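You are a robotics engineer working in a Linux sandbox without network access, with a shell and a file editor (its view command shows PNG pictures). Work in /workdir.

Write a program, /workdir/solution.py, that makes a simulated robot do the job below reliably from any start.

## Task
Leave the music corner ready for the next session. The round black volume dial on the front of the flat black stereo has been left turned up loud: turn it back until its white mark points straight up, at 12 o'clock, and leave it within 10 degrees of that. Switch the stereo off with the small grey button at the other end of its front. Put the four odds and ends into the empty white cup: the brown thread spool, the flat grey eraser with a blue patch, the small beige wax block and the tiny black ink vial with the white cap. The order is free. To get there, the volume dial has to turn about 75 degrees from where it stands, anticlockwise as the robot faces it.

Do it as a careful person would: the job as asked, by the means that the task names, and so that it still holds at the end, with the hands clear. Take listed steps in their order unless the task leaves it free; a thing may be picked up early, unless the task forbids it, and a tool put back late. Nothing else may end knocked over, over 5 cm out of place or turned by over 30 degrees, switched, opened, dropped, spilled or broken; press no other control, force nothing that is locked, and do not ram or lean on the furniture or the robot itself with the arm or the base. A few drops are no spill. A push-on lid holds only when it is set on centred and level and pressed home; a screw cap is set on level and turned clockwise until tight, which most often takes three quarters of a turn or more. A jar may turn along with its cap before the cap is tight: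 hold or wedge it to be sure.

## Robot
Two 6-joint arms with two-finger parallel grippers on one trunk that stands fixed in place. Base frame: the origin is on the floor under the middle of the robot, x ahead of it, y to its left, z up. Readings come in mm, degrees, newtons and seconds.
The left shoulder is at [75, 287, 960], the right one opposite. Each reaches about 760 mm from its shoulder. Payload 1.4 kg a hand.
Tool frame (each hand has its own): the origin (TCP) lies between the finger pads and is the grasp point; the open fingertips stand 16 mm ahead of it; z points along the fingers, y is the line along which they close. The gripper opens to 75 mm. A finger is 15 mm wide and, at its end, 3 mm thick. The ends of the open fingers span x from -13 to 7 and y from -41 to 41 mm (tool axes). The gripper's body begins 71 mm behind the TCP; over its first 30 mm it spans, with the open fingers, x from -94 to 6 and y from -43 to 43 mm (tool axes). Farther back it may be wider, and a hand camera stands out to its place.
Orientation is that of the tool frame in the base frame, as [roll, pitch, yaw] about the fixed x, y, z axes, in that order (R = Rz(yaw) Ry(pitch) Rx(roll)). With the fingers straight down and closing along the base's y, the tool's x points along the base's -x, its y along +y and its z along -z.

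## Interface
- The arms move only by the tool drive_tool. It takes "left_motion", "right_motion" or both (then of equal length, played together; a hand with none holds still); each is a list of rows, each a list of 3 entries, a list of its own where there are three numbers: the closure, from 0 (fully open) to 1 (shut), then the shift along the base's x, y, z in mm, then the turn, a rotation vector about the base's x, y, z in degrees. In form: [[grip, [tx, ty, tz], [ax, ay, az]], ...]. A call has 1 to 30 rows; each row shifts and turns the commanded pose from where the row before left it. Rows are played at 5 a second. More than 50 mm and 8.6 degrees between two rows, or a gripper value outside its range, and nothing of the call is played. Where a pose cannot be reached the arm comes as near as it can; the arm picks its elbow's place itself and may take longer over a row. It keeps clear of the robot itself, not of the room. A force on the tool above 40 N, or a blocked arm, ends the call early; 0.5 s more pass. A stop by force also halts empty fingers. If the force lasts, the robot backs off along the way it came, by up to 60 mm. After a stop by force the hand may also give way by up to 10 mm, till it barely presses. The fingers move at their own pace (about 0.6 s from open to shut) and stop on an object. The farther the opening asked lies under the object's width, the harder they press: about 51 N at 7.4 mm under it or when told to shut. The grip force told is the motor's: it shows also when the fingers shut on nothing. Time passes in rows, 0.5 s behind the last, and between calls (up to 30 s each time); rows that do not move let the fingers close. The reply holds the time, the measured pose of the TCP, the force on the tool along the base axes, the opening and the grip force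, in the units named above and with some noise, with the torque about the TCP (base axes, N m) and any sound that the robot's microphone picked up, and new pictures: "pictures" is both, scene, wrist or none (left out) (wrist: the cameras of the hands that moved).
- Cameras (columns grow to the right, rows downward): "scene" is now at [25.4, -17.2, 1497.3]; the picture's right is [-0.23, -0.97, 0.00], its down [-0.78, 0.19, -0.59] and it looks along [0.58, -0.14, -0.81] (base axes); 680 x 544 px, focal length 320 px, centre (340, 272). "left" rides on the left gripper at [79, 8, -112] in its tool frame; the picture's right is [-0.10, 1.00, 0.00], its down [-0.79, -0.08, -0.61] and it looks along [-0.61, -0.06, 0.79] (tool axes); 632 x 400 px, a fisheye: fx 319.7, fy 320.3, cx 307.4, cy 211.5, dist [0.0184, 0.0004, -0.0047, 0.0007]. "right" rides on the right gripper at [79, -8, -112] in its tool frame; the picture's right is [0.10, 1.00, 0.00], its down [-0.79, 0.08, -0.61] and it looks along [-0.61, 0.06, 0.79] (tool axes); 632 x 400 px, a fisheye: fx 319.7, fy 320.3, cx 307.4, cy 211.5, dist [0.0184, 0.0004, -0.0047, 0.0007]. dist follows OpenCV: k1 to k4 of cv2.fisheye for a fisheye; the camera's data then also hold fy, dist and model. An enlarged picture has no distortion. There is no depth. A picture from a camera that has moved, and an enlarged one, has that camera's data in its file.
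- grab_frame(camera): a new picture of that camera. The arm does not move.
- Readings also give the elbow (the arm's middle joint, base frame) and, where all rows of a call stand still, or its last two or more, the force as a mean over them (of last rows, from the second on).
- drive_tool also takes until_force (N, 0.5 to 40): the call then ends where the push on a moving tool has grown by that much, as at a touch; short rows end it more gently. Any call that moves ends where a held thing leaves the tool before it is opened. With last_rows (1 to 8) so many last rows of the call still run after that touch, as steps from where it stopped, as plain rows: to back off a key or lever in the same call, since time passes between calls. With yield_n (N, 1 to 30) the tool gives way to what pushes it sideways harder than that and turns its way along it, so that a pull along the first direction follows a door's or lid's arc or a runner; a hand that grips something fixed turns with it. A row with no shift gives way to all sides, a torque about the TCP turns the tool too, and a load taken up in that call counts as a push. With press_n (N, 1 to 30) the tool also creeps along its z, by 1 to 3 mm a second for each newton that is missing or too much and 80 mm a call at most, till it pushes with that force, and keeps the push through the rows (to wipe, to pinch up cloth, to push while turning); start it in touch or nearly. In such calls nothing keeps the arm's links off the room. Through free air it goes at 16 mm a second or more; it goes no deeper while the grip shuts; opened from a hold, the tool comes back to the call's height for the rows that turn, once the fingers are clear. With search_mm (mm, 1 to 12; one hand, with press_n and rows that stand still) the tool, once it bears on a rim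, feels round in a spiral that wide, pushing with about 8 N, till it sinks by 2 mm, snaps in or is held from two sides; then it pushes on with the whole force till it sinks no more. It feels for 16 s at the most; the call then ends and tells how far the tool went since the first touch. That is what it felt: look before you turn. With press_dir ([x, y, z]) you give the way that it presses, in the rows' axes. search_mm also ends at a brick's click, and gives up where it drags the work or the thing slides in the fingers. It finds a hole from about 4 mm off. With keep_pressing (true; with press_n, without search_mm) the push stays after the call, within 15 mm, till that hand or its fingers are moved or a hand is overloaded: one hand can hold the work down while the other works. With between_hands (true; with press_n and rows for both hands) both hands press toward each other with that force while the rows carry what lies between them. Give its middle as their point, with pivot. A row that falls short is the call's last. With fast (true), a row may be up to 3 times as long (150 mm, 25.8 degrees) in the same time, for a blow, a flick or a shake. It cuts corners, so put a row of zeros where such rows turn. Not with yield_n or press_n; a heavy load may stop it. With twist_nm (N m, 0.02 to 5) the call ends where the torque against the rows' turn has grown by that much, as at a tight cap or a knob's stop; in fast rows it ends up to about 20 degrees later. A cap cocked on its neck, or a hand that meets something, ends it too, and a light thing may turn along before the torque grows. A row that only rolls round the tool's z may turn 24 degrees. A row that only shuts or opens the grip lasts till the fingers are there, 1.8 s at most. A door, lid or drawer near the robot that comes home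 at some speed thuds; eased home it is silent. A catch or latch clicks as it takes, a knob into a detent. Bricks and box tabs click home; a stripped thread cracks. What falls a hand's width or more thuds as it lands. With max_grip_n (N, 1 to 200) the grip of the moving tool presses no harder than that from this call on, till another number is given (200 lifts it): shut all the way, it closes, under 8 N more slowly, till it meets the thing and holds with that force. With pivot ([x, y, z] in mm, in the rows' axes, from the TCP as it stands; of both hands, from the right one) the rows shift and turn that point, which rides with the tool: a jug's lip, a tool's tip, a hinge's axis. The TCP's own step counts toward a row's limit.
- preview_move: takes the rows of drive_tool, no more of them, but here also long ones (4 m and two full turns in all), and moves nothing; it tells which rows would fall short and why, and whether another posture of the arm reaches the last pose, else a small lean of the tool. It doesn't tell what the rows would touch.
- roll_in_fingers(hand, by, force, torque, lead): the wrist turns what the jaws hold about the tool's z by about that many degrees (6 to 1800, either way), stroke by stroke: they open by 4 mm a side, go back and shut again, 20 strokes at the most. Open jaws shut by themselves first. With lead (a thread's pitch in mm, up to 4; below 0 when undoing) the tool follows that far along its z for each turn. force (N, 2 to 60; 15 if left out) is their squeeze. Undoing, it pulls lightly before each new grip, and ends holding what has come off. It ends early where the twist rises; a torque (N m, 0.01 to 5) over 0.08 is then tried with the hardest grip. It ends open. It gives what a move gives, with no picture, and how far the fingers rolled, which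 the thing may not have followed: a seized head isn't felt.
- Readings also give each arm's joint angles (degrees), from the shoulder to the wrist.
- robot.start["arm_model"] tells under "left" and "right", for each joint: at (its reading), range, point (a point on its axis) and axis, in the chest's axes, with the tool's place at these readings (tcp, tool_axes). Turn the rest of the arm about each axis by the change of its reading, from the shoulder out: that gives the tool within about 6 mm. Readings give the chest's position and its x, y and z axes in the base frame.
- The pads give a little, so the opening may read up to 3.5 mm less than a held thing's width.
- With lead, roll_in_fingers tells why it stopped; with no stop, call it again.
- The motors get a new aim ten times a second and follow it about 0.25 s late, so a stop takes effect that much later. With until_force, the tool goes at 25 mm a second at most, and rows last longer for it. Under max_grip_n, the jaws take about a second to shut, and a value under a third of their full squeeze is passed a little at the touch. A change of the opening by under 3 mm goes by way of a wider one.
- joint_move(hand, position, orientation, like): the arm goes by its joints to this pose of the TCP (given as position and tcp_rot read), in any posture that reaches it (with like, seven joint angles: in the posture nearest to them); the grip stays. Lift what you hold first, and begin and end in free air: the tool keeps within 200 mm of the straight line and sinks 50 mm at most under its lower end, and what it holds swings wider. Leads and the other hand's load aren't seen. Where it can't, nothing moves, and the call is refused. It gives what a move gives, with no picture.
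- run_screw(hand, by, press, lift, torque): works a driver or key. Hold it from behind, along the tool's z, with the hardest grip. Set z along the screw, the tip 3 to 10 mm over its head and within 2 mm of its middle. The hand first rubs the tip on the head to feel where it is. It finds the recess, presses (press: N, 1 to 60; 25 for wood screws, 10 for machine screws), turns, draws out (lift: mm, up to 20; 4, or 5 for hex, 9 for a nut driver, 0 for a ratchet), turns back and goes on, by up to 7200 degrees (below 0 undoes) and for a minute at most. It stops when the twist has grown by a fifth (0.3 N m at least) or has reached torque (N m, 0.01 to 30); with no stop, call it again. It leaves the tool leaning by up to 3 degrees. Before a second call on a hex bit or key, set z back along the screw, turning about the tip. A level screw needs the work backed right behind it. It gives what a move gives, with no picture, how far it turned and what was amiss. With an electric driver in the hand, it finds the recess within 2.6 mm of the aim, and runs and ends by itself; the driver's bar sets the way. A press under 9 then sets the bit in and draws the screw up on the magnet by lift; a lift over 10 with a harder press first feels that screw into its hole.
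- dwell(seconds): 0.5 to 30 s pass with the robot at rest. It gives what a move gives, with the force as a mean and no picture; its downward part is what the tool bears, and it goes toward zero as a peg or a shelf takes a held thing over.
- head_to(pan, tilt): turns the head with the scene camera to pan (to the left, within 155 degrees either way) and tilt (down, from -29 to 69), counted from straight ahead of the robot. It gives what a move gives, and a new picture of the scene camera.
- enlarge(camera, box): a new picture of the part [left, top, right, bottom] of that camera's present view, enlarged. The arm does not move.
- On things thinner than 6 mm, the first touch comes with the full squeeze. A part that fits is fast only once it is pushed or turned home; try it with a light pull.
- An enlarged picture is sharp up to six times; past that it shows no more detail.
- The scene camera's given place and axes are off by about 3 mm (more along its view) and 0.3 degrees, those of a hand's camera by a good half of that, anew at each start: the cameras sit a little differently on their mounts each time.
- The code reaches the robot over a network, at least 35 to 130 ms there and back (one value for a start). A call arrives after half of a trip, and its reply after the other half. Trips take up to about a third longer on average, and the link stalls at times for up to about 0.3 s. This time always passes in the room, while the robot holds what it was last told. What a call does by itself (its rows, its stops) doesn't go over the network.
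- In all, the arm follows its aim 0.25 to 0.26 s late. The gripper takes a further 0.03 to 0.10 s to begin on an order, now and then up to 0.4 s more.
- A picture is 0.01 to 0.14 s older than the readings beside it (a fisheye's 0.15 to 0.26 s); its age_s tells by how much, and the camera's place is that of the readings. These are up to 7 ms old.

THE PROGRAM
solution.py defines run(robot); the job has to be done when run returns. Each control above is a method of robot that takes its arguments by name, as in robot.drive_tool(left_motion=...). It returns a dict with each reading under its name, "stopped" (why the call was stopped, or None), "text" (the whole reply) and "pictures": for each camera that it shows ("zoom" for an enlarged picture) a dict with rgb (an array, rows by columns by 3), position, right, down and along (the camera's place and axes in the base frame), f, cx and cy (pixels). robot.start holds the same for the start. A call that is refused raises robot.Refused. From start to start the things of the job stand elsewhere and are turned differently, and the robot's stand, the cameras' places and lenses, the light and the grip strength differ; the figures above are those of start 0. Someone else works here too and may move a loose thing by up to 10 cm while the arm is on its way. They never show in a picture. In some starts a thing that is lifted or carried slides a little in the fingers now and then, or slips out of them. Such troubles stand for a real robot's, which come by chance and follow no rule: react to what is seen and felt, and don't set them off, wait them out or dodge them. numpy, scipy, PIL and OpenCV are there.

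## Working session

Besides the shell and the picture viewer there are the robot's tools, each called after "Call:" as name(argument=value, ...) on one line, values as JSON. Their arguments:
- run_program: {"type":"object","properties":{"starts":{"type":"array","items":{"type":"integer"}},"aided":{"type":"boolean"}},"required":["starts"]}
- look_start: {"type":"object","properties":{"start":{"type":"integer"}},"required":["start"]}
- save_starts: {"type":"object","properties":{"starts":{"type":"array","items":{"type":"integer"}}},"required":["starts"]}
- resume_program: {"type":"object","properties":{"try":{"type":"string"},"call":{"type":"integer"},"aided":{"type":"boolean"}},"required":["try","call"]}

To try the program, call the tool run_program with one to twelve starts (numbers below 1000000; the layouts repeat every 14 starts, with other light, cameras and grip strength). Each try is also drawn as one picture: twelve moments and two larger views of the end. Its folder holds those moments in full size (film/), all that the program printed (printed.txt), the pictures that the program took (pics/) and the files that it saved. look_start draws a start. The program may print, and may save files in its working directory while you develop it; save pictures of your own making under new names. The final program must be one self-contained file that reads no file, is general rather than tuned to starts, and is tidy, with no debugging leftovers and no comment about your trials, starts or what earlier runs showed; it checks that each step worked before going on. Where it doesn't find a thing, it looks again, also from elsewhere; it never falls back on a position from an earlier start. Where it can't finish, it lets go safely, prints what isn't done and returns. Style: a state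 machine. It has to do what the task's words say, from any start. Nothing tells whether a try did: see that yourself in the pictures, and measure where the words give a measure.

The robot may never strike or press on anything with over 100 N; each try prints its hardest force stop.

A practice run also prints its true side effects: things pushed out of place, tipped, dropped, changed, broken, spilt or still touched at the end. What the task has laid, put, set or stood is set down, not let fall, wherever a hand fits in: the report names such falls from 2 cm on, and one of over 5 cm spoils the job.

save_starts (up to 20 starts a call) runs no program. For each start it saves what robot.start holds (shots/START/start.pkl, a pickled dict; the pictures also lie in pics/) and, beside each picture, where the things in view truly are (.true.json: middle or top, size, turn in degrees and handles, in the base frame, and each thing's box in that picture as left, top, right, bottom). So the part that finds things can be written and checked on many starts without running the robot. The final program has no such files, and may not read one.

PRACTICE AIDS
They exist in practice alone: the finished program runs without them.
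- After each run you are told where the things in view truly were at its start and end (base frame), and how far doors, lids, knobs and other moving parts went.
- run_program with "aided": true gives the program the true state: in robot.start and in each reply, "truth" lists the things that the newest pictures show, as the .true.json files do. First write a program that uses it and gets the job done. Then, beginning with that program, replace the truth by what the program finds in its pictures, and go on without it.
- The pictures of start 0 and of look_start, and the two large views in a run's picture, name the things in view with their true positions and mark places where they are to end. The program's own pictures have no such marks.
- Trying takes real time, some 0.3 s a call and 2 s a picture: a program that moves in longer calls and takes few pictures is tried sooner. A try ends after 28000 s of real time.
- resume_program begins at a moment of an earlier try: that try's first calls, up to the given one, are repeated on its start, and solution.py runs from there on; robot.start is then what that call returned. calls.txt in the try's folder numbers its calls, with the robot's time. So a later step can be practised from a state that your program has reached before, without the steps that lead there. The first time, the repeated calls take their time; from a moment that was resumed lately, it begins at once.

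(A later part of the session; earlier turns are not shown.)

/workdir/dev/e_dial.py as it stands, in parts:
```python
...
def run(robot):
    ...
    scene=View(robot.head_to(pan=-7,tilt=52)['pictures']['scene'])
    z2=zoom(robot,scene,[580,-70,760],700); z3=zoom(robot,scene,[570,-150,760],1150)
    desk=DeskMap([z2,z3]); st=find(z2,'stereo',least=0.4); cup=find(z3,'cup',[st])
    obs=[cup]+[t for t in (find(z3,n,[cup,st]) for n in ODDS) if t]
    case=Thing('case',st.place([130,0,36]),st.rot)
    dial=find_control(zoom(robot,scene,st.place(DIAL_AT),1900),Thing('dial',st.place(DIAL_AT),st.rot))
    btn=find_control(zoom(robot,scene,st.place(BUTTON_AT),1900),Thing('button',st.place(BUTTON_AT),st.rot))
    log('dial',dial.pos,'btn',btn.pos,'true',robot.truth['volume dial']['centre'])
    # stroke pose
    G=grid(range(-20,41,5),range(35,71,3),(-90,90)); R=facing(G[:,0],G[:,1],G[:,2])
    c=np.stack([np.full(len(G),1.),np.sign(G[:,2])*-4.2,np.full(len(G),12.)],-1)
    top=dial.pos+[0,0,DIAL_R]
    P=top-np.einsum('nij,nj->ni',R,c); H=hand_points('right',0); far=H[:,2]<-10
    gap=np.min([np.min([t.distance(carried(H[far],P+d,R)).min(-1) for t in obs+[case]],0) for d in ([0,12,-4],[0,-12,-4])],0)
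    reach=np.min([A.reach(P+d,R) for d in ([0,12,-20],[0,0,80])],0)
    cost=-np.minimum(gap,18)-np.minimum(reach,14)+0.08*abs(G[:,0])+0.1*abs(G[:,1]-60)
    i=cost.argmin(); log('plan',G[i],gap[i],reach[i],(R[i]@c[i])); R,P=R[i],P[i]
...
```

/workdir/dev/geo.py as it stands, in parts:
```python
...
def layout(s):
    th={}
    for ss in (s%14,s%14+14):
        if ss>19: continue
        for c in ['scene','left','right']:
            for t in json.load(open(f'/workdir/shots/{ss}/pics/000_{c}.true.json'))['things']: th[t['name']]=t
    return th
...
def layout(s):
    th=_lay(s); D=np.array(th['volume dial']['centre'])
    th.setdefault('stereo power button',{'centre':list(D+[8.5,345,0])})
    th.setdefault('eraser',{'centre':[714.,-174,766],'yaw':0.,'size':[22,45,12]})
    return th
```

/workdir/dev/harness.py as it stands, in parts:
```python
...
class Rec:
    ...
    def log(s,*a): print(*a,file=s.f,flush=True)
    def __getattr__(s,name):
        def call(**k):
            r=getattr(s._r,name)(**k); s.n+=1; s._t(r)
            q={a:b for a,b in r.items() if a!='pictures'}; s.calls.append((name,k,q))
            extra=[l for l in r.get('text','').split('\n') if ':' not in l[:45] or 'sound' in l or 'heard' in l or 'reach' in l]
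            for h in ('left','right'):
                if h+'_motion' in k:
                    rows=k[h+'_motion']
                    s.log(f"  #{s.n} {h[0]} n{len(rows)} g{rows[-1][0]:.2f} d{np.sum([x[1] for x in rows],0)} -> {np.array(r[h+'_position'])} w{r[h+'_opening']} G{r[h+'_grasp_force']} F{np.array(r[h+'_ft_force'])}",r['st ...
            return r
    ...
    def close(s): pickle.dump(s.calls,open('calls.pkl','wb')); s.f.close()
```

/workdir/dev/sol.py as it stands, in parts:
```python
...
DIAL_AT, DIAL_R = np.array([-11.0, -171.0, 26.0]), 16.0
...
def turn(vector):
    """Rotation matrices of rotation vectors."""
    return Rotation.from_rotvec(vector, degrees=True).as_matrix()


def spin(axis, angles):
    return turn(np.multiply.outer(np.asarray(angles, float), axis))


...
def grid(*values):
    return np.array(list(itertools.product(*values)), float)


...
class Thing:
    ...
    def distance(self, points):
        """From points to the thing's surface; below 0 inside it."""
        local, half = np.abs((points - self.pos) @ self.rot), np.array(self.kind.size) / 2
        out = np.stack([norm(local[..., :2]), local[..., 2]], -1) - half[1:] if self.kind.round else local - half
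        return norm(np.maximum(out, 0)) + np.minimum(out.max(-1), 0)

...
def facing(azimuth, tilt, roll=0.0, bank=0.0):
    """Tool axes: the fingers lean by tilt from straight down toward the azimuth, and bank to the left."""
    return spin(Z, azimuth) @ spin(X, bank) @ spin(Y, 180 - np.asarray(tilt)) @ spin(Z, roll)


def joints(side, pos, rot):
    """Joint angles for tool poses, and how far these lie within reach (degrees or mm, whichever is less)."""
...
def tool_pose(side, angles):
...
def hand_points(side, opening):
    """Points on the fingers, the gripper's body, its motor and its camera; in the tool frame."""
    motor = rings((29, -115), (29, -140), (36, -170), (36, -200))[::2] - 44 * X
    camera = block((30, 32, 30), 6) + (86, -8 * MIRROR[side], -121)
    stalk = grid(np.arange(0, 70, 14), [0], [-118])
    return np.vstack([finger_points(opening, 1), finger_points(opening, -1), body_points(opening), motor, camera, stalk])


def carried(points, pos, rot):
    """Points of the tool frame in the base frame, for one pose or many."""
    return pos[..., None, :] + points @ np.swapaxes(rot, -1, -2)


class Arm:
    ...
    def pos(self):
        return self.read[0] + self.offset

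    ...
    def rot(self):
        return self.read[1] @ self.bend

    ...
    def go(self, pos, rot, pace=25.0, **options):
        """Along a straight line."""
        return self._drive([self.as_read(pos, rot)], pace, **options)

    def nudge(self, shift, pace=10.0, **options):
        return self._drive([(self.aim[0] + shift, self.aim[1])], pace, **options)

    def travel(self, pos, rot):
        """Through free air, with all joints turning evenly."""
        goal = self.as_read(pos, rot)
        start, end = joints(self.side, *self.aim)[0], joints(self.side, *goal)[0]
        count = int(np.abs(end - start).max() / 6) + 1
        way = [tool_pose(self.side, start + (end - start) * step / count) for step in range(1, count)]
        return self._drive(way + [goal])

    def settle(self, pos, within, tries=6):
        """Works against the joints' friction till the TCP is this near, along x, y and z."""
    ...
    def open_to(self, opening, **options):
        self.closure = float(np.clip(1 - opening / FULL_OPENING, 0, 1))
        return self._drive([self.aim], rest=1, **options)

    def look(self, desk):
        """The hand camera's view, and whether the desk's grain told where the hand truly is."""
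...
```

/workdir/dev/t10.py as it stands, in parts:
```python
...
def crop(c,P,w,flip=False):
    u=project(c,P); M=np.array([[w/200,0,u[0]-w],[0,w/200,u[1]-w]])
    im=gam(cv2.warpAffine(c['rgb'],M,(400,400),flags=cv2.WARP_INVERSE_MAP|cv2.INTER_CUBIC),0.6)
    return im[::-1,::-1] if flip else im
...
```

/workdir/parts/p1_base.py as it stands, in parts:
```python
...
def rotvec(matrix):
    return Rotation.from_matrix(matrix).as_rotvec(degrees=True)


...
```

```bash
cd /workdir; cat runs/008_start1/log.txt; grep -v '^  #' runs/008_start4/log.txt; ls runs/008_start1/pics | grep png | tr '\n' ' '
```

```text
  #1 r n7 g0.00 d[  -8.4 -249.9  -53.4] -> [ 239.3 -361.2  969.5] w75.0 G0.1 F[0.  1.2 2.4]  right joints allow a turn about the tool's z of: [130.0, -120.0]
  #2 l n7 g0.00 d[-17.5 252.7 -53.5] -> [241.  343.8 972.2] w74.8 G0.0 F[ 2.1 -0.9  1.3]  left joints allow a turn about the tool's z of: [130.0, -130.0]
dial [ 673.9 -114.8  786. ] btn [683.6 232.1 786. ] true [670.0, -118.0, 786.0]
plan [  0.  59. -90.] 24.38640874258749 42.35788108086369 [ 8.1 -1.  -9.8]
  #8 r n2 g1.00 d[0. 0. 0.] -> [ 239.2 -361.3  969.2] w0.1 G37.2 F[1.4 0.  1.8]  right joints allow a turn about the tool's z of: [130.0, -120.0]
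  #9 r n26 g1.00 d[405.8 246.2 -63.2] -> [ 643.2 -116.9  910.3] w0.1 G37.2 F[-5.  -3.4  1.3]  right joints allow a turn about the tool's z of: [190.0, -40.0]
located True [-0.3 -1.2  5.4] [ 0.4 -8.1 -6.5]
  #12 r n3 g1.00 d[ 19.6  -1.9 -63.5] -> [ 664.4 -111.6  847.1] w0.1 G37.7 F[-9.4 -4.7  3. ]  right joints allow a turn about the tool's z of: [200.0, -30.0]
located True [-0.5 -1.4  5. ] [ 1.  -6.4 -5.8] now 75.0
  #15 r n1 g1.00 d[ -0.6  -1.7 -15.7] -> [ 666.3 -111.9  838.3] w0.1 G37.6 F[ 0.6  1.2 -0.8]  right joints allow a turn about the tool's z of: [200.0, -30.0]
  #16 r n1 g1.00 d[-1.2 -4.4 -8. ] -> [ 664.5 -117.8  829.8] w0.1 G37.5 F[0.8 1.5 2.5]  right joints allow a turn about the tool's z of: [200.0, -30.0]
miss [ -0.3 -10.4  12.2] [ 0.6 -0.7  0.1]
  #17 r n4 g1.00 d[  0.   0. -35.] -> [ 666.2 -116.7  812.5] w0.1 G37.3 F[-13.6  -3.9   8.9]  right joints allow a turn about the tool's z of: [200.0, -30.0]
pressed [ 1.4 -9.3 -5.1] 75.7
  #18 r n1 g1.00 d[0. 4. 0.] -> [ 666.  -116.2  812.6] w0.1 G36.4 F[-15.3  -3.5   8.5]  right joints allow a turn about the tool's z of: [200.0, -30.0]
stroke [ 1.2 -8.8 -5. ] 75.0
  #19 r n1 g1.00 d[0. 4. 0.] -> [ 666.  -115.8  812.6] w0.1 G36.8 F[-13.3  -4.7   8.2]  right joints allow a turn about the tool's z of: [200.0, -30.0]
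stroke [ 1.2 -8.4 -5. ] 74.7
  #20 r n1 g1.00 d[0. 4. 0.] -> [ 665.9 -115.3  812.7] w0.1 G36.9 F[-14.7  -5.4   7.7]  right joints allow a turn about the tool's z of: [200.0, -30.0]
stroke [ 1.1 -7.9 -4.9] 74.2
  #21 r n1 g1.00 d[0. 4. 0.] -> [ 665.7 -114.5  813.1] w0.1 G37.0 F[-13.7  -3.8   7.9]  right joints allow a turn about the tool's z of: [200.0, -30.0]
stroke [ 0.9 -7.1 -4.5] 73.5
  #22 r n1 g1.00 d[0. 4. 0.] -> [ 665.4 -113.3  813.3] w0.1 G36.9 F[-13.2  -6.1   7.2]  right joints allow a turn about the tool's z of: [200.0, -30.0]
stroke [ 0.6 -5.9 -4.3] 73.1
  #23 r n1 g1.00 d[0. 4. 0.] -> [ 665.  -111.4  813.6] w0.1 G36.9 F[-14.4  -6.4   9.2]  right joints allow a turn about the tool's z of: [200.0, -30.0]
stroke [ 0.2 -4.  -4. ] 72.4
  #24 r n7 g1.00 d[ 0.  0. 60.] -> [ 664.4 -100.5  837.2] w0.1 G37.6 F[ 4.9  2.3 -3.1]  right joints allow a turn about the tool's z of: [200.0, -30.0]
lifted [-0.4  6.9 19.6] 58.8
  #25 r n3 g1.00 d[-18.8  -9.6  68. ] -> [ 647.8 -110.1  907.1] w0.1 G37.3 F[ 3.   1.6 -2.3]  right joints allow a turn about the tool's z of: [200.0, -30.0]
  #26 r n26 g1.00 d[-405.8 -246.2   63.2] -> [ 240.7 -355.4  977. ] w0.1 G37.5 F[ 2.9  0.3 -0.2]  right joints allow a turn about the tool's z of: [130.0, -120.0]
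plan [  0.  83. -90.] 29.122909182998285 16.346639043411514
  #28 l n2 g1.00 d[0. 0. 0.] -> [240.6 343.4 971.8] w0.0 G39.8 F[ 0.  -0.2  0.1]  left joints allow a turn about the tool's z of: [130.0, -130.0]
  #29 l n24 g1.00 d[ 384.7 -105.9  -72.1] -> [627.6 234.6 902.7] w0.0 G40.3 F[-0.1  0.2  0.1]  left joints allow a turn about the tool's z of: [210.0, -20.0]
located False [0. 0. 0.] [0. 0. 0.]
  #32 l n4 g1.00 d[ 20.   0. -90.] -> [641.3 234.9 812.5] w0.0 G39.5 F[-4.3  1.1  4.9]  left joints allow a turn about the tool's z of: [210.0, -20.0]
located False [0. 0. 0.] [0. 0. 0.]
  #35 l n1 g1.00 d[ 10.   0. -20.] -> [652.3 234.5 793.4] w0.0 G39.6 F[-4.6  0.3  3.4]  left joints allow a turn about the tool's z of: [210.0, -20.0]
  #36 l n1 g1.00 d[ 1.9 -0.3 -4.4] -> [654.8 234.2 789.4] w0.0 G40.1 F[-2.8  0.   3.6]  left joints allow a turn about the tool's z of: [210.0, -20.0]
miss [-9.9  0.1  1.5]
  #37 l n1 g1.00 d[3. 0. 0.] -> [658.6 234.5 790.9] w0.0 G39.7 F[-4.9 -0.6  5.9]  left joints allow a turn about the tool's z of: [210.0, -20.0]
push [-6.1  0.4  3. ] -0.0
  #38 l n1 g1.00 d[3. 0. 0.] -> [662.  234.  790.6] w0.0 G40.0 F[-3.5 -0.1  3.5]  left joints allow a turn about the tool's z of: [210.0, -20.0]
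push [-2.7 -0.1  2.7] 0.2
  #39 l n1 g1.00 d[3. 0. 0.] -> [664.1 234.4 790.6] w0.0 G39.7 F[-5.8  0.4  4.5]  left joints allow a turn about the tool's z of: [210.0, -20.0] heard: click
push [-0.6  0.3  2.7] 2.2
  #40 l n1 g1.00 d[3. 0. 0.] -> [666.1 233.3 790. ] w0.0 G39.7 F[-9.3  1.1  7. ]  left joints allow a turn about the tool's z of: [210.0, -20.0]
push [ 1.4 -0.8  2.1] 4.0
  #41 l n1 g1.00 d[3. 0. 0.] -> [666.5 233.5 790.2] w0.0 G39.5 F[-15.5   0.7   7.6]  left joints allow a turn about the tool's z of: [210.0, -20.0]
push [ 1.8 -0.6  2.3] 4.0
  #42 l n1 g1.00 d[3. 0. 0.] -> [666.7 232.9 789.7] w0.0 G39.3 F[-20.4   1.    8.1]  left joints allow a turn about the tool's z of: [210.0, -20.0]
push [ 2.  -1.2  1.8] 4.0
  #43 l n1 g1.00 d[3. 0. 0.] -> [668.1 233.1 789.8] w0.0 G39.8 F[-20.4   2.8   7.3]  left joints allow a turn about the tool's z of: [210.0, -20.0]
push [ 3.4 -1.   1.9] 4.0
  #44 l n4 g1.00 d[-30.   0.   0.] -> [644.7 234.4 772.5] w0.0 G40.0 F[ 2.1  1.  -4.8]  left joints allow a turn about the tool's z of: [210.0, -20.0]
back [-20.    0.3 -15.4] {'name': 'stereo power button', 'centre': [680.0, 227.0, 786.0], 'moves': 'slides', 'axis': [1.0, 0.0, 0.0], 'now': -0.0, 'shut_open': [0.0, 4.0]}
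  #45 l n5 g1.00 d[-22.9   0.3 114.4] -> [626.4 234.6 897. ] w0.0 G39.6 F[ 3.8 -0.3 -3.3]  left joints allow a turn about the tool's z of: [210.0, -20.0]
  #46 l n24 g1.00 d[-384.7  105.9   72.1] -> [239.  340.5 967.4] w0.0 G40.0 F[-0.8 -1.  -2.1]  left joints allow a turn about the tool's z of: [130.0, -120.0]
dial [ 670.9 -120.2  786. ] btn [677.6 223.4 786. ] true [670.0, -118.0, 786.0]
plan [ 0. 35. 90.] 11.80921102453442 14.782359907244938 [  3.4   1.  -12.2]
located True [-2.5  2.2 -1. ] [-1.5 -1.5  6.1]
located True [-2.4  2.6 -1. ] [-2.4  1.1  6.9] now 75.0
miss [ 0.2 -9.  13.6] [ 0.3 -0.7  0.2]
pressed [  6.4  -8.9 -11.1] 81.5
stroke [  6.3  -7.4 -11.3] 82.0
stroke [  6.   -6.6 -11.8] 82.0
stroke [  5.9  -6.2 -11.8] 81.8
stroke [  5.8  -5.8 -11.6] 81.1
stroke [  6.   -5.1 -11.3] 80.4
stroke [  5.9  -4.6 -11.1] 79.8
lifted [-3.   6.7 13. ] 68.8
plan [  0.  83. -90.] 27.65235400152133 15.173539097470083
located False [0. 0. 0.] [0. 0. 0.]
located False [0. 0. 0.] [0. 0. 0.]
miss [-10.8   0.7   2.1]
push [-6.6  0.7  5.7] -0.0
push [-3.9  1.2  5.9] -0.0
push [-1.2  0.3  6. ] -0.0
push [0.7 0.4 5.9] 1.9
push [ 2.9 -0.1  5.7] 4.0
push [ 3.2 -0.2  5.5] 4.0
push [ 3.4 -0.5  5.4] 4.0
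back [-20.2   0.8 -11.6] {'name': 'stereo power button', 'centre': [679.0, 227.0, 786.0], 'moves': 'slides', 'axis': [1.0, 0.0, 0.0], 'now': -0.0, 'shut_open': [0.0, 4.0]}
000_left.png 000_right.png 000_scene.png 003_scene.png 004_zoom.png 005_zoom.png 006_zoom.png 007_zoom.png 012_right.png 016_right.png 019_right.png 020_right.png 022_right.png 023_right.png 024_right.png 025_right.png 026_right.png 027_right.png 032_zoom.png 037_left.png 040_left.png 044_left.png 045_left.png 046_left.png 047_left.png 048_left.png 049_left.png 051_left.png 052_left.png 056_zoom.png 
```

```bash
cd /workdir; cat > dev/mont.py <<'E'
import sys,cv2,numpy as np,glob
# usage: mont.py cols scale crop(l,t,r,b or -) files...
cols=int(sys.argv[1]); s=float(sys.argv[2]); crop=sys.argv[3]; ims=[]
for f in sys.argv[4:]:
    im=cv2.imread(f)
    if crop!='-': l,t,r,b=map(int,crop.split(',')); im=im[t:b,l:r]
    im=cv2.resize((255*(im/255.)**0.65).astype(np.uint8),None,fx=s,fy=s,interpolation=cv2.INTER_CUBIC if s>1 else cv2.INTER_AREA)
    cv2.putText(im,f.split('/')[-1][:-4],(3,14),0,0.5,(0,255,255)); ims.append(im)
h=max(i.shape[0] for i in ims); w=max(i.shape[1] for i in ims)
ims=[np.pad(i,((0,h-i.shape[0]),(0,w-i.shape[1]),(0,0))) for i in ims]
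while len(ims)%cols: ims.append(ims[0]*0)
cv2.imwrite('/workdir/dev/o.png',np.vstack([np.hstack(ims[i:i+cols]) for i in range(0,len(ims),cols)]))
E
python dev/mont.py 4 1.6 200,110,440,290 runs/008_start1/pics/{016,019,026,027}_right.png runs/008_start4/pics/{016,019,026,027}_right.png runs/008_start1/pics/{040,045,049}_left.png runs/008_start4/pics/049_left.png; cp dev/o.png dev/o2.png; python dev/mont.py 2 0.9 - runs/008_start1/pics/{037_left,040_left,004_zoom,056_zoom}.png; grep '^  #\(1[5-9]\|2[0-4]\)' runs/008_start4/log.txt | cut -c1-110
```

```text
  #15 r n1 g1.00 d[  1.   -2.6 -15.8] -> [ 670.2 -129.7  826.2] w0.0 G40.0 F[-5.1 -1.8  0.8]  right joints all
  #16 r n1 g1.00 d[-0.3 -2.1 -7.1] -> [ 670.1 -131.3  821. ] w0.0 G39.9 F[-8.6 -0.8  2.2]  right joints allow 
  #17 r n4 g1.00 d[  0.   0. -35.] -> [ 676.3 -131.2  796.3] w0.0 G40.1 F[ 1.5 -0.1  4.5]  right joints allow 
  #18 r n1 g1.00 d[0. 4. 0.] -> [ 676.2 -129.7  796.1] w0.0 G40.1 F[-2.2 -1.1  4.2]  right joints allow a turn
  #19 r n1 g1.00 d[0. 4. 0.] -> [ 675.9 -128.9  795.6] w0.0 G40.3 F[-7.9 -3.4  4.6]  right joints allow a turn
  #20 r n1 g1.00 d[0. 4. 0.] -> [ 675.8 -128.5  795.6] w0.0 G39.8 F[-13.4  -5.4   4.5]  right joints allow a t
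  #21 r n1 g1.00 d[0. 4. 0.] -> [ 675.7 -128.1  795.8] w0.0 G40.4 F[-10.4  -4.8   5.3]  right joints allow a t
  #22 r n1 g1.00 d[0. 4. 0.] -> [ 675.9 -127.4  796.1] w0.0 G40.6 F[-11.5  -6.    5.3]  right joints allow a t
  #23 r n1 g1.00 d[0. 4. 0.] -> [ 675.8 -126.9  796.3] w0.0 G39.9 F[-10.4  -6.3   4.9]  right joints allow a t
  #24 r n7 g1.00 d[ 0.  0. 60.] -> [ 666.9 -115.6  820.4] w0.0 G40.5 F[ 0.7  0.2 -2.1]  right joints allow a t
```

View /workdir/dev/o2.png

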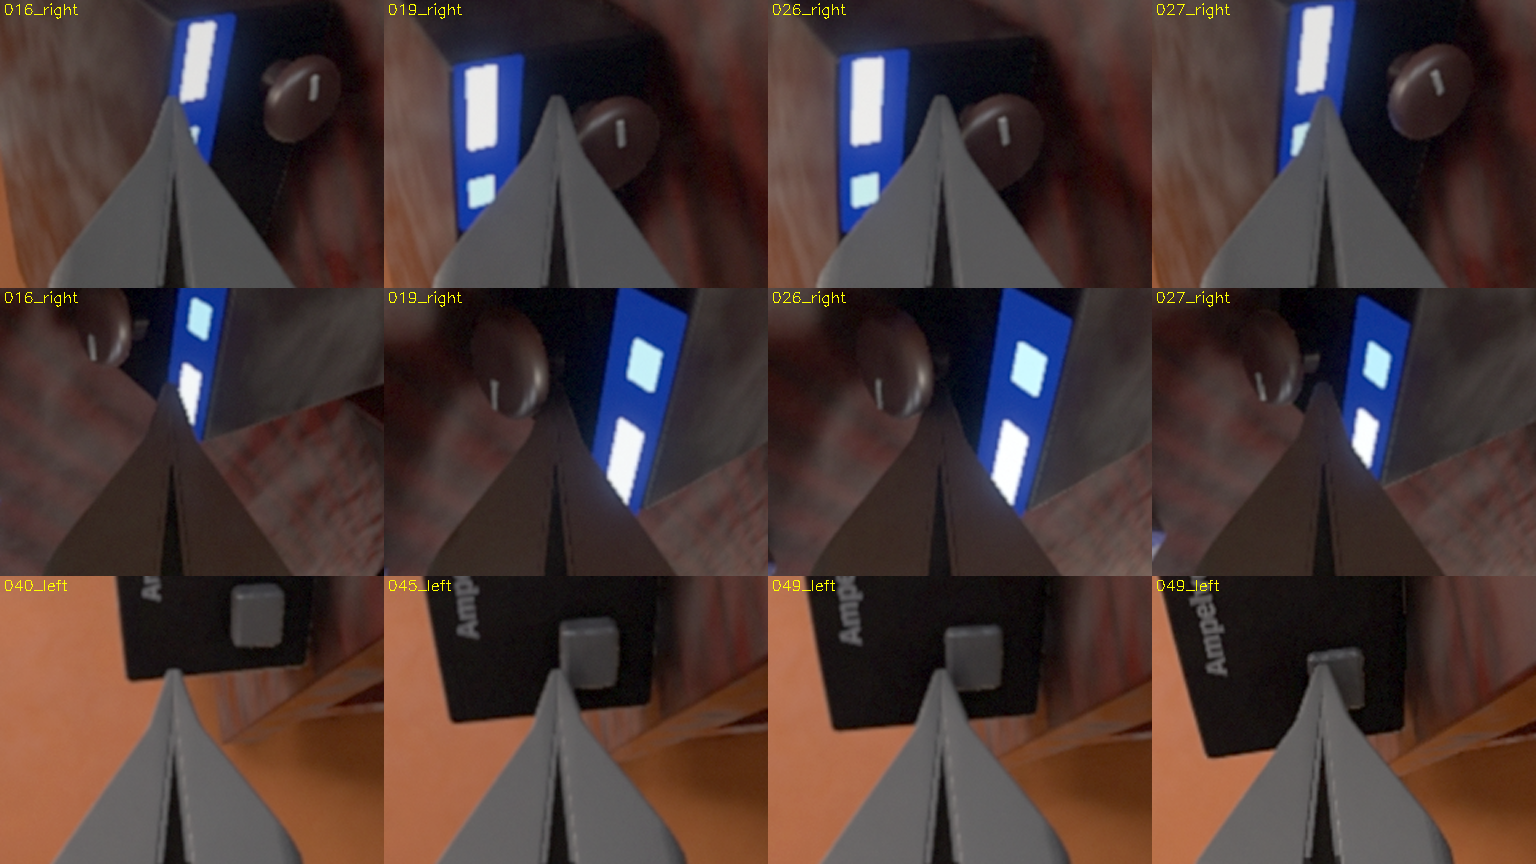

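View /workdir/dev/o.png

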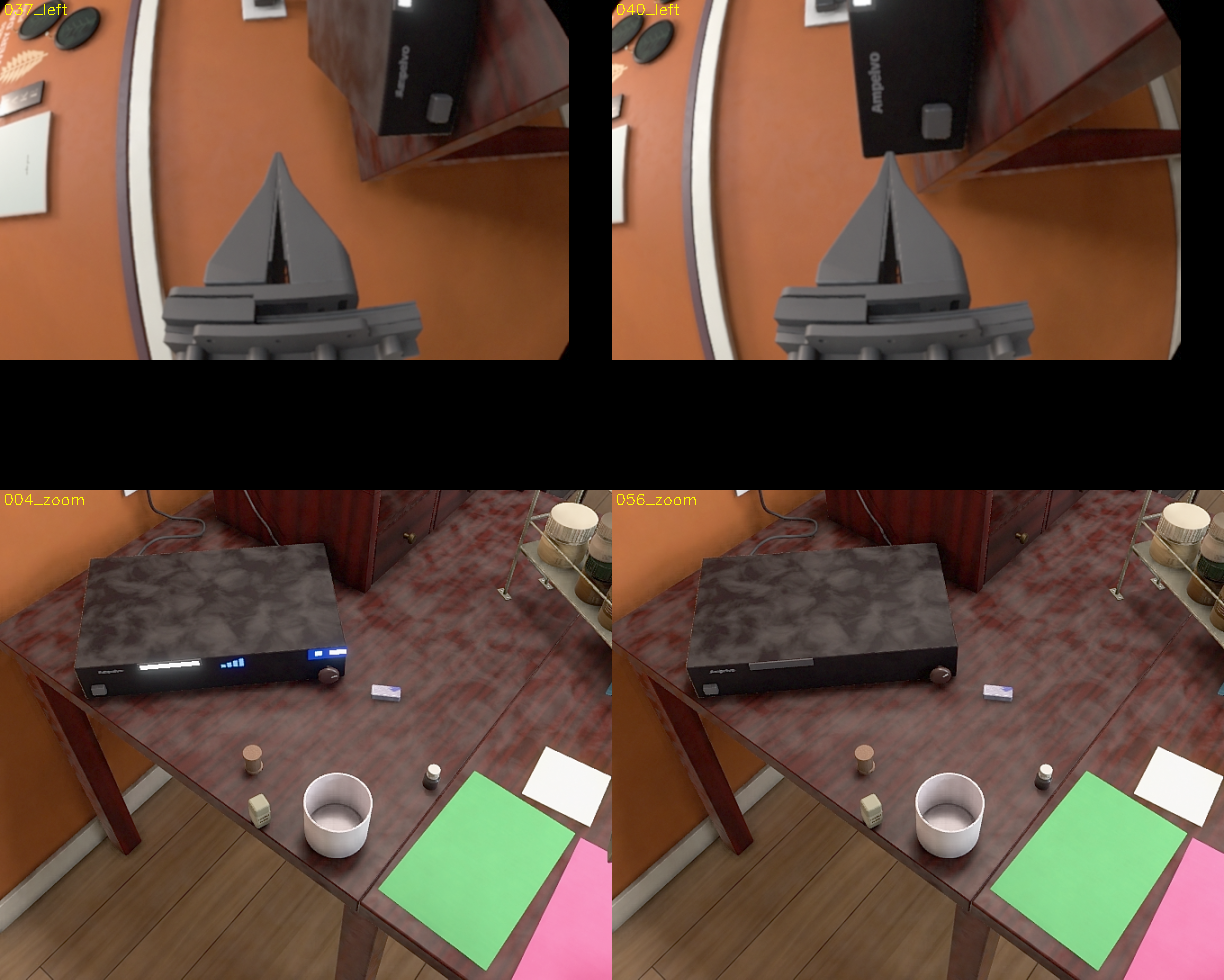

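```bash
cd /workdir/dev
cat > d1.py <<'E'
import geo, numpy as np
from sol import *
np.set_printoptions(precision=1,suppress=True,linewidth=200)
H=hand_points('right',44); near=H[:,2]>-15
G=grid(range(-50,61,5),range(25,91,5),range(-110,111,10)); R0=facing(G[:,0],G[:,1],G[:,2])
skew=np.degrees(np.arcsin(abs(R0[:,0,1]))); off=np.degrees(np.arccos(R0[:,0,2]))
k=(skew<32)&(off<66); G,R0,skew,off=G[k],R0[k],skew[k],off[k]
for s in range(14):
    th=geo.layout(s); D=np.array(th['volume dial']['centre'])+[-3,0,0]; C=th['mixing cup']['centre']
    cup=Thing('cup',np.array(C),np.eye(3)); case=Thing('case',D+[141,171,10],np.eye(3))
    gap=np.full(len(G),99.); reach=gap.copy(); face=gap.copy()
    for ph in (-13,0,13):
        R=spin(X,ph)@R0; P=D-R@np.array([0,0,9.]); W=carried(H,P,R)
        gap=np.minimum(gap,np.min([cup.distance(W).min(-1),case.distance(W[:,~near]).min(-1),W[...,2].min(-1)-760+3],0))
        face=np.minimum(face,case.distance(W[:,near]).min(-1))
        reach=np.minimum(reach,joints('right',P,R)[1])
    out=[]
    for sk in (6,12,18,25,32):
        v=np.where((skew<sk)&(reach>6),np.minimum(gap,25)-0.02*off,-99); i=v.argmax()
        out.append(f'{G[i].astype(int)} o{off[i]:.0f} g{gap[i]:.0f} f{face[i]:.0f}')
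    print(s,(C[:2]-D[:2]).astype(int),*out,sep=' | ')
E
python d1.py
```

```text
0 | [-147  -43] | [10 60 30] o31 g-8 f2 | [ 0 55 20] o35 g4 f-1 | [-20  55 -10] o40 g7 f-2 | [-20  55 -10] o40 g7 f-2 | [-20  55 -10] o40 g7 f-2
1 | [-248   25] | [ 0 50  0] o40 g14 f4 | [ 0 50  0] o40 g14 f4 | [ 0 50  0] o40 g14 f4 | [ 0 50  0] o40 g14 f4 | [ 0 50  0] o40 g14 f4
2 | [-166   36] | [35 50 40] o51 g5 f3 | [  0  55 -20] o35 g9 f-1 | [  5  55 -20] o35 g9 f-3 | [  5  55 -20] o35 g9 f-3 | [  5  55 -20] o35 g9 f-3
3 | [-203   84] | [15 55 30] o38 g7 f3 | [10 55 30] o36 g7 f1 | [ 0 55 30] o35 g7 f-3 | [ 0 55 30] o35 g7 f-3 | [ 0 55 30] o35 g7 f-3
4 | [-135  -16] | [60 60 70] o64 g-4 f-0 | [60 60 70] o64 g-4 f-0 | [55 60 50] o60 g1 f-4 | [55 60 50] o60 g1 f-4 | [ 20  50 -20] o44 g2 f-8
5 | [-192   68] | [ 0 50  0] o40 g14 f4 | [ 0 50  0] o40 g14 f4 | [ 0 50  0] o40 g14 f4 | [ 0 50  0] o40 g14 f4 | [ 0 50  0] o40 g14 f4
6 | [-181   55] | [25 60 40] o38 g5 f3 | [30 60 40] o41 g5 f2 | [30 60 40] o41 g5 f2 | [  5  60 -40] o30 g5 f-5 | [  5  60 -40] o30 g5 f-5
7 | [-153   14] | [50 65 70] o54 g-3 f4 | [45 60 50] o52 g3 f0 | [40 55 40] o51 g5 f-0 | [  0  50 -40] o40 g6 f-6 | [  0  50 -40] o40 g6 f-6
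8 | [-122   11] | [45 65 60] o50 g-0 f3 | [45 60 50] o52 g3 f0 | [35 55 30] o48 g4 f-2 | [35 55 30] o48 g4 f-2 | [35 55 30] o48 g4 f-2
9 | [-142  -30] | [ 0 65 10] o25 g-15 f2 | [ 5 65 40] o25 g-8 f-1 | [-10  55  10] o36 g1 f-2 | [-25  55 -10] o42 g3 f-4 | [-25  55 -10] o42 g3 f-4
10 | [-145   16] | [40 70 60] o44 g-11 f2 | [  5  60 -10] o30 g-10 f-0 | [  5  60 -20] o30 g-4 f-2 | [  5  60 -20] o30 g-4 f-2 | [10 60 90] o31 g-2 f-8
11 | [-207   58] | [ 0 50  0] o40 g14 f4 | [ 0 50  0] o40 g14 f4 | [ 0 50  0] o40 g14 f4 | [ 0 50  0] o40 g14 f4 | [ 0 50  0] o40 g14 f4
12 | [-148  -19] | [10 80 70] o14 g-19 f1 | [ 5 65 40] o25 g-11 f-1 | [15 65 70] o29 g-6 f-3 | [-15  55  10] o38 g3 f-4 | [-10  55 -80] o36 g4 f-8
13 | [-154  -27] | [60 60 80] o64 g-10 f-5 | [10 65 50] o27 g-7 f-1 | [ 5 60 40] o30 g-1 f-2 | [-10  55  20] o36 g6 f-4 | [-10  55  20] o36 g6 f-4
```

```bash
cd /workdir; python - <<'E'
s=open('dev/harness.py').read()
s=s.replace("""if ':' not in l[:45] or 'sound' in l or 'heard' in l or 'reach' in l]""","""if (':' not in l or 'heard' in l or 'reach' in l)]""")
open('dev/harness.py','w').write(s)
s=open('dev/e_dial.py').read()
a=s.index("    # stroke pose")
open('dev/e_common.py','w').write(s[:a])
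open('dev/e_dial2.py','w').write(s[:a]+'''    A.open_to(0); top=dial.pos+[0,0,DIAL_R]; first=True
    now=lambda:robot.truth['volume dial']['now']
    for tilt,roll,dx,press,sgn in ((59,-90,-2,25,1),(59,-90,-2,45,-1),(48,90,-2,25,1),(48,90,-4,35,-1),(40,90,-3,25,1)):
        R=facing(0,tilt,roll); P=top-R@np.array([1,np.sign(roll)*-4.2,12.])+[dx,0,0]
        A.travel(P+[-20,0,95],R)
        S=P+[0,-4*sgn,0]
        A.go(S+[0,0,25],R); v,ok=A.look(desk); log('=====',tilt,roll,dx,press,'located',ok,rotvec(A.bend),A.offset,'now',now())
        A.go(S+[0,0,10],R); A.settle(S+[0,0,8],[1.2,1.5,4]); log('miss',A.pos-P,rotvec(A.rot@R.T))
        A.nudge(np.array([0,0,-8.-press]),pictures='wrist'); log('pressed',A.pos-P,now(),A.reply['right_ft_force'])
        y0=A.pos[1]; tot=0
        for i in range(10):
            A.nudge(np.array([0,6*sgn,0.]),pictures='wrist'); tot+=6*sgn; log('stroke',tot,A.pos-P,now(),A.reply['right_ft_force'])
            if abs(A.pos[1]-y0)>17: break
        A.nudge(np.array([0,A.pos[1]-y0-tot,0.]),pictures='wrist'); log('relaxed',A.pos-P,now())
        A.nudge(np.array([0,0,press+30.]),pictures='wrist'); log('lifted',A.pos-P,now())
        A.go(P+[-20,0,95],R)
    robot.close()
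''')
E
cp dev/e_dial2.py solution.py
```

```text
(no output)
```

Call:
run_program(starts=[1], aided=true)

```text
start 1: the program ran to its end; ended at 119 s after 101 calls; force stops 1, the hardest at 40 N; side effects: none; picture: runs/009_start1/film.png
truly, at the start (base frame, mm): thread spool middle [530.0, 7.0, 778.0], turned -45.0 degrees; mixing cup middle [419.0, -93.0, 796.0], turned -135.0 degrees; eraser middle [640.0, -203.0, 766.0], turned 166.0 degrees; wax block middle [445.0, 4.0, 783.0], turned -66.0 degrees; ink vial middle [474.0, -233.0, 777.0], turned -45.0 degrees; volume dial middle [670.0, -118.0, 786.0], turned to 75.0 degrees (shut -120.0, open 120.0); stereo power button middle [679.0, 227.0, 786.0], slid to -0.0 (shut 0.0, open 4.0); craft foam sheet middle [354.0, -269.0, 761.0]; vial cap middle [474.0, -233.0, 793.0], turned -45.0 degrees; craft foam sheet middle [233.0, -389.0, 761.0]
truly, at the end (base frame, mm): thread spool middle [530.0, 7.0, 778.0], turned -45.0 degrees; mixing cup middle [419.0, -93.0, 796.0], turned -135.0 degrees; eraser middle [640.0, -203.0, 766.0], turned 166.0 degrees; wax block middle [445.0, 4.0, 783.0], turned -66.0 degrees; ink vial middle [474.0, -233.0, 777.0], turned -45.0 degrees; volume dial middle [671.0, -118.0, 786.0], turned to 42.5 degrees (shut -120.0, open 120.0); stereo power button middle [679.0, 227.0, 786.0], slid to -0.0 (shut 0.0, open 4.0); vial cap middle [474.0, -233.0, 793.0], turned -45.0 degrees; stereo receiver middle [809.0, 53.0, 796.0], turned -90.0 degrees; craft foam sheet middle [354.0, -269.0, 761.0]; blank pulpboard coaster middle [449.0, -421.0, 761.0], turned -40.0 degrees; pastel tin middle [1027.0, -144.0, 986.0], turned -45.0 degrees;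 left hutch drawer middle [1035.0, -224.0, 797.0], slid to 0.0 (shut 0.0, open 130.0); gesso jar middle [723.0, -523.0, 960.0], turned -17.0 degrees; paste jar middle [714.0, -530.0, 899.0], turned -17.0 degrees; jar lid middle [714.0, -530.0, 925.0], turned -17.0 degrees
truly, parts that move: volume dial turns from -120 (shut) to 120 (open) degrees: 75 at the start, 41.6 to 90.2 on the way, 42.5 at the end; stereo power button slides from 0 (shut) to 4 (open) mm: -0 at the start, -0 to -0 on the way, -0 at the end; left hutch drawer slides from 0 (shut) to 130 (open) mm: 0 at the start, 0 to 0 on the way, 0 at the end
```

```bash
cd /workdir; grep -v '^  #' runs/009_start1/log.txt; ls runs/009_start1/pics | grep png | tr '\n' ' ' | sed 's/_right.png//g'
```

```text
dial [ 674.1 -115.   786. ] btn [683.8 232.2 786. ] true [670.0, -118.0, 786.0]
===== 59 -90 -2 25 located True [-0.5 -1.5  5.3] [ 0.6 -6.7 -6.2] now 75.0
miss [-0.7 -2.7 10.7] [0.3 0.3 0. ]
pressed [ 3.  -2.6 -4.9] 75.5 [-11.3, -4.5, 7.1]
stroke 6 [ 2.2 -0.7 -4.9] 74.6 [-13.0, -5.9, 7.3]
stroke 12 [ 1.6  1.4 -4.7] 74.0 [-12.6, -6.1, 7.3]
stroke 18 [ 1.6  2.2 -4.4] 73.1 [-13.5, -7.3, 6.3]
stroke 24 [ 1.5  2.9 -4.5] 72.3 [-18.2, -9.6, 8.8]
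stroke 30 [ 1.  4. -4.] 71.3 [-16.6, -10.1, 9.4]
stroke 36 [ 1.   4.7 -3.8] 70.3 [-14.0, -9.3, 7.5]
stroke 42 [ 1.   5.6 -3.5] 69.2 [-14.8, -9.9, 7.5]
stroke 48 [ 0.9  6.4 -3.1] 68.2 [-13.7, -9.6, 6.7]
stroke 54 [ 0.6  7.5 -3.2] 66.6 [-13.9, -10.6, 7.6]
stroke 60 [ 0.7  8.6 -3. ] 64.9 [-14.1, -11.0, 7.6]
relaxed [ 2.   1.5 -4. ] 63.6
lifted [-1.   9.5 21.4] 49.8
===== 59 -90 -2 45 located True [-0.5 -1.2  5. ] [ 0.9 -7.  -5.9] now 49.8
miss [-0.   4.8  9.2] [-0.5  0.2 -0.3]
pressed [ 2.7  7.6 -6.5] 47.5 [-15.6, -2.6, 11.6]
stroke -6 [ 3.   6.8 -6. ] 47.6 [-7.5, 3.1, 8.1]
stroke -12 [ 2.9  6.3 -6.1] 47.8 [-8.0, 4.9, 7.7]
stroke -18 [ 3.   5.8 -6.4] 47.7 [-8.8, 4.0, 8.0]
stroke -24 [ 2.9  4.9 -6.8] 48.2 [-11.1, 3.7, 8.8]
stroke -30 [ 3.   4.2 -6.7] 48.9 [-8.2, 5.9, 7.1]
stroke -36 [ 3.3  3.6 -6.9] 49.6 [-11.1, 7.0, 9.1]
stroke -42 [ 3.3  2.9 -7. ] 50.3 [-11.6, 6.4, 8.3]
stroke -48 [ 3.4  1.6 -6.7] 51.3 [-8.8, 9.3, 7.7]
stroke -54 [ 3.6  0.7 -6.8] 52.3 [-11.1, 7.7, 7.6]
stroke -60 [ 3.3 -0.4 -6.7] 53.4 [-10.5, 8.6, 7.6]
relaxed [ 2.7  7.1 -6.7] 49.6
lifted [ 1.2 -2.2 24. ] 55.9
===== 48 90 -2 25 located True [0.5 1.5 5.5] [1.8 0.1 3.6] now 55.9
miss [ 2.7 -0.1 24.2] [ 4.4 -7.4  3.2]
pressed [ 1.2  2.2 24. ] 55.9 [-1.3, -0.7, 0.0]
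stroke 6 [ 1.6  3.6 24.6] 55.9 [-5.2, -2.5, 1.9]
stroke 12 [ 2.2  8.9 24.9] 55.9 [-5.8, -2.2, 2.0]
stroke 18 [-0.4 15.9 23.9] 55.9 [-6.0, -0.9, 1.6]
stroke 24 [ 2.1 20.2 25.9] 55.9 [-8.4, -3.7, 2.5]
relaxed [ 2.7 17.4 25.7] 55.9
lifted [ 2.5 16.6 64.2] 55.9
===== 48 90 -4 35 located True [0.4 1.2 5.4] [ 2.2 -0.5  2.6] now 55.9
miss [-0.   2.6  8.8] [-0.4 -0.3 -0.7]
pressed [ 5.3  5.2 -5.7] 54.1 [-11.5, -3.2, 10.2]
stroke -6 [ 5.9  2.5 -6. ] 54.3 [-12.1, -3.2, 12.5]
stroke -12 [ 6.   1.5 -6.1] 54.7 [-9.9, -1.3, 11.1]
stroke -18 [ 6.2  0.9 -6.4] 55.4 [-10.8, -0.4, 11.9]
stroke -24 [ 6.  -0.2 -6.3] 56.2 [-9.3, 1.3, 8.8]
stroke -30 [ 5.7 -0.7 -6.3] 57.0 [-6.2, 1.7, 6.7]
stroke -36 [ 5.9 -1.5 -6.2] 57.6 [-3.7, 3.9, 6.5]
stroke -42 [ 5.9 -2.5 -6.4] 58.6 [-1.4, 4.9, 5.2]
stroke -48 [ 5.9 -3.5 -6.6] 61.7 [-1.0, 4.9, 4.6]
stroke -54 [ 5.8 -6.8 -6.6] 71.8 [-1.0, 5.6, 4.5]
stroke -60 [  5.8 -11.2  -7.4] 85.1 [-2.3, 4.8, 4.3]
relaxed [ 5.6 -5.4 -8.2] 86.4
lifted [ -2.3 -12.2  14.6] 90.2
===== 40 90 -3 25 located True [0.8 1.1 5.3] [2.9 1.2 2.8] now 90.2
miss [ 0.2 -4.6  8. ] [-0.2 -1.3 -0.6]
pressed [ 4.3 -2.9 -7. ] 90.2 [-5.7, -2.1, 7.5]
stroke 6 [ 3.9 -0.4 -7.1] 89.7 [-12.5, -4.2, 7.3]
stroke 12 [ 4.1  2.1 -6.9] 82.9 [-12.4, -5.2, 8.4]
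stroke 18 [ 4.  14.2 -6.9] 41.7 [-11.3, -4.0, 8.4]
relaxed [ 4.1 14.  -6.7] 41.6
lifted [-3.6 11.5  6.9] 42.5
000_left.png 000 000_scene.png 003_scene.png 004_zoom.png 005_zoom.png 006_zoom.png 007_zoom.png 013 017 018 019 020 021 023 024 025 026 027 028 029 031 037 040 042 043 044 045 046 047 048 050 051 052 053 054 061 070 072 073 074 075 076 077 083 087 088 089 090 091 093 094 095 096 097 098 099 101 107 112 113 114 115 116 117 
```

```bash
cd /workdir/dev; cat > k1.py <<'E'
import pickle, numpy as np
from sol import *
np.set_printoptions(precision=2,suppress=True,linewidth=200)
def jac(side,q):
    p,R=tool_pose(side,q); J=[]
    for e in np.eye(6):
        p1,R1=tool_pose(side,q+e*1e-3); J.append(np.r_[(p1-p)/1000,np.radians(rotvec(R1@R.T))]/np.radians(1e-3))
    return np.array(J).T
o=pickle.load(open('../runs/006_start1/out.pkl','rb'))
E=np.radians([x[1]-x[0] for x in o]); T=np.array([jac('right',x[1]).T@np.r_[x[3],x[4]] for x in o])
for j in range(6):
    k,b=np.polyfit(E[:,j],T[:,j],1); print(j,k,b,np.corrcoef(E[:,j],T[:,j])[0,1])
# loaded data
C=pickle.load(open('../runs/009_start1/calls.pkl','rb'))
aim=None;E=[];T=[]
for name,k,r in C:
    if 'right_motion' not in k: continue
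    rd=(np.array(r['right_position']),Rotation.from_euler('xyz',r['right_tcp_rot'],degrees=True).as_matrix())
    if aim is None: aim=(np.array([240,-360,970.]),facing(-15,5)); continue
    for g,t,a in k['right_motion']: aim=(aim[0]+t,turn(a)@aim[1])
    if r['stopped']: print(r['text'][:300], r['right_position'],r['right_ft_force']); break
    q=joints('right',*rd)[0]; E.append(np.radians(q-joints('right',*aim)[0])); T.append(jac('right',q).T@np.r_[r['right_ft_force'],r['right_moment']])
E=np.array(E);T=np.array(T)
for j in range(6):
    k,b=np.polyfit(E[:,j],T[:,j],1); print(j,k,b,np.corrcoef(E[:,j],T[:,j])[0,1],np.degrees(np.ptp(E[:,j])))
K=np.array([80,80,80,10,10,10.])
for tilt in (40,50,59):
    q=joints('right',np.array([660,-118,812.]),facing(0,tilt,90))[0]; J=jac('right',q)[:3]; print(tilt,q); print(J@np.diag(1000/K)@J.T)
E
python k1.py; cd ..;  python dev/mont.py 4 2.0 220,120,400,260 runs/009_start1/pics/{017,018,028,031,083,087,095,098,107,112,114,115}_right.png
```

```text
0 50.95900626685692 -0.04154984244308818 0.39665751817701606
1 5.123355122382242 0.08308382798353005 0.06560698621455562
2 27.55241329763263 0.0865172373027684 0.23013554933254002
3 11.786865073885702 0.019903094130974994 0.07682388554306473
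4 5.71440393693022 0.01863662679547542 0.11463606580351834
5 6.33592411619733 -0.004248072134421248 0.2113883556202536
clock: 75.0
left_position: [240.5, 344.0, 972.7]
left_tcp_rot: [179.7, 4.9, -165.0]
left_ft_force: [0.0, -0.4, 0.2]
left_moment: [0.05, 0.01, -0.05]
left_opening: 74.8
left_grasp_force: 0.0
left_joint angles: [-13.7, -13.8, 0.0, 117.7, 71.2, 90.4, 1.3]
left_elbow: [19.1, 287.9, 1216.1]
right_positio [665.5, -113.9, 833.6] [-1.3, -0.7, 0.0]
0 98.43716196212813 -0.26605558813265695 0.9775410560254808 6.6323735819570615
1 76.0688959887111 0.026500983612802127 0.9040612955518733 5.379438646811096
2 81.15366684762658 0.023570963217690775 0.8598247059343163 2.757269678327731
3 16.372270155444543 0.04714171981635417 0.6928989167424978 5.903502912996175
4 14.493838853569542 -0.04365866061748309 0.7569186584578762 13.165434371911035
5 11.60341349924364 0.03252431499591932 0.7455209040497655 2.046267979597772
40 [ 15.64  56.    73.78  11.28  99.98 102.1 ]
[[ 5.26 -1.01  5.37]
 [-1.01  7.49  1.66]
 [ 5.37  1.66  9.18]]
50 [ 16.28  53.72  86.14  -8.7  102.4  100.63]
[[ 4.32 -1.19  5.43]
 [-1.19  7.48  1.64]
 [ 5.43  1.64 10.28]]
59 [ 16.79  54.47  93.67 -26.03 104.34  98.83]
[[ 3.44 -1.37  5.11]
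 [-1.37  7.45  1.52]
 [ 5.11  1.52 11.16]]
```

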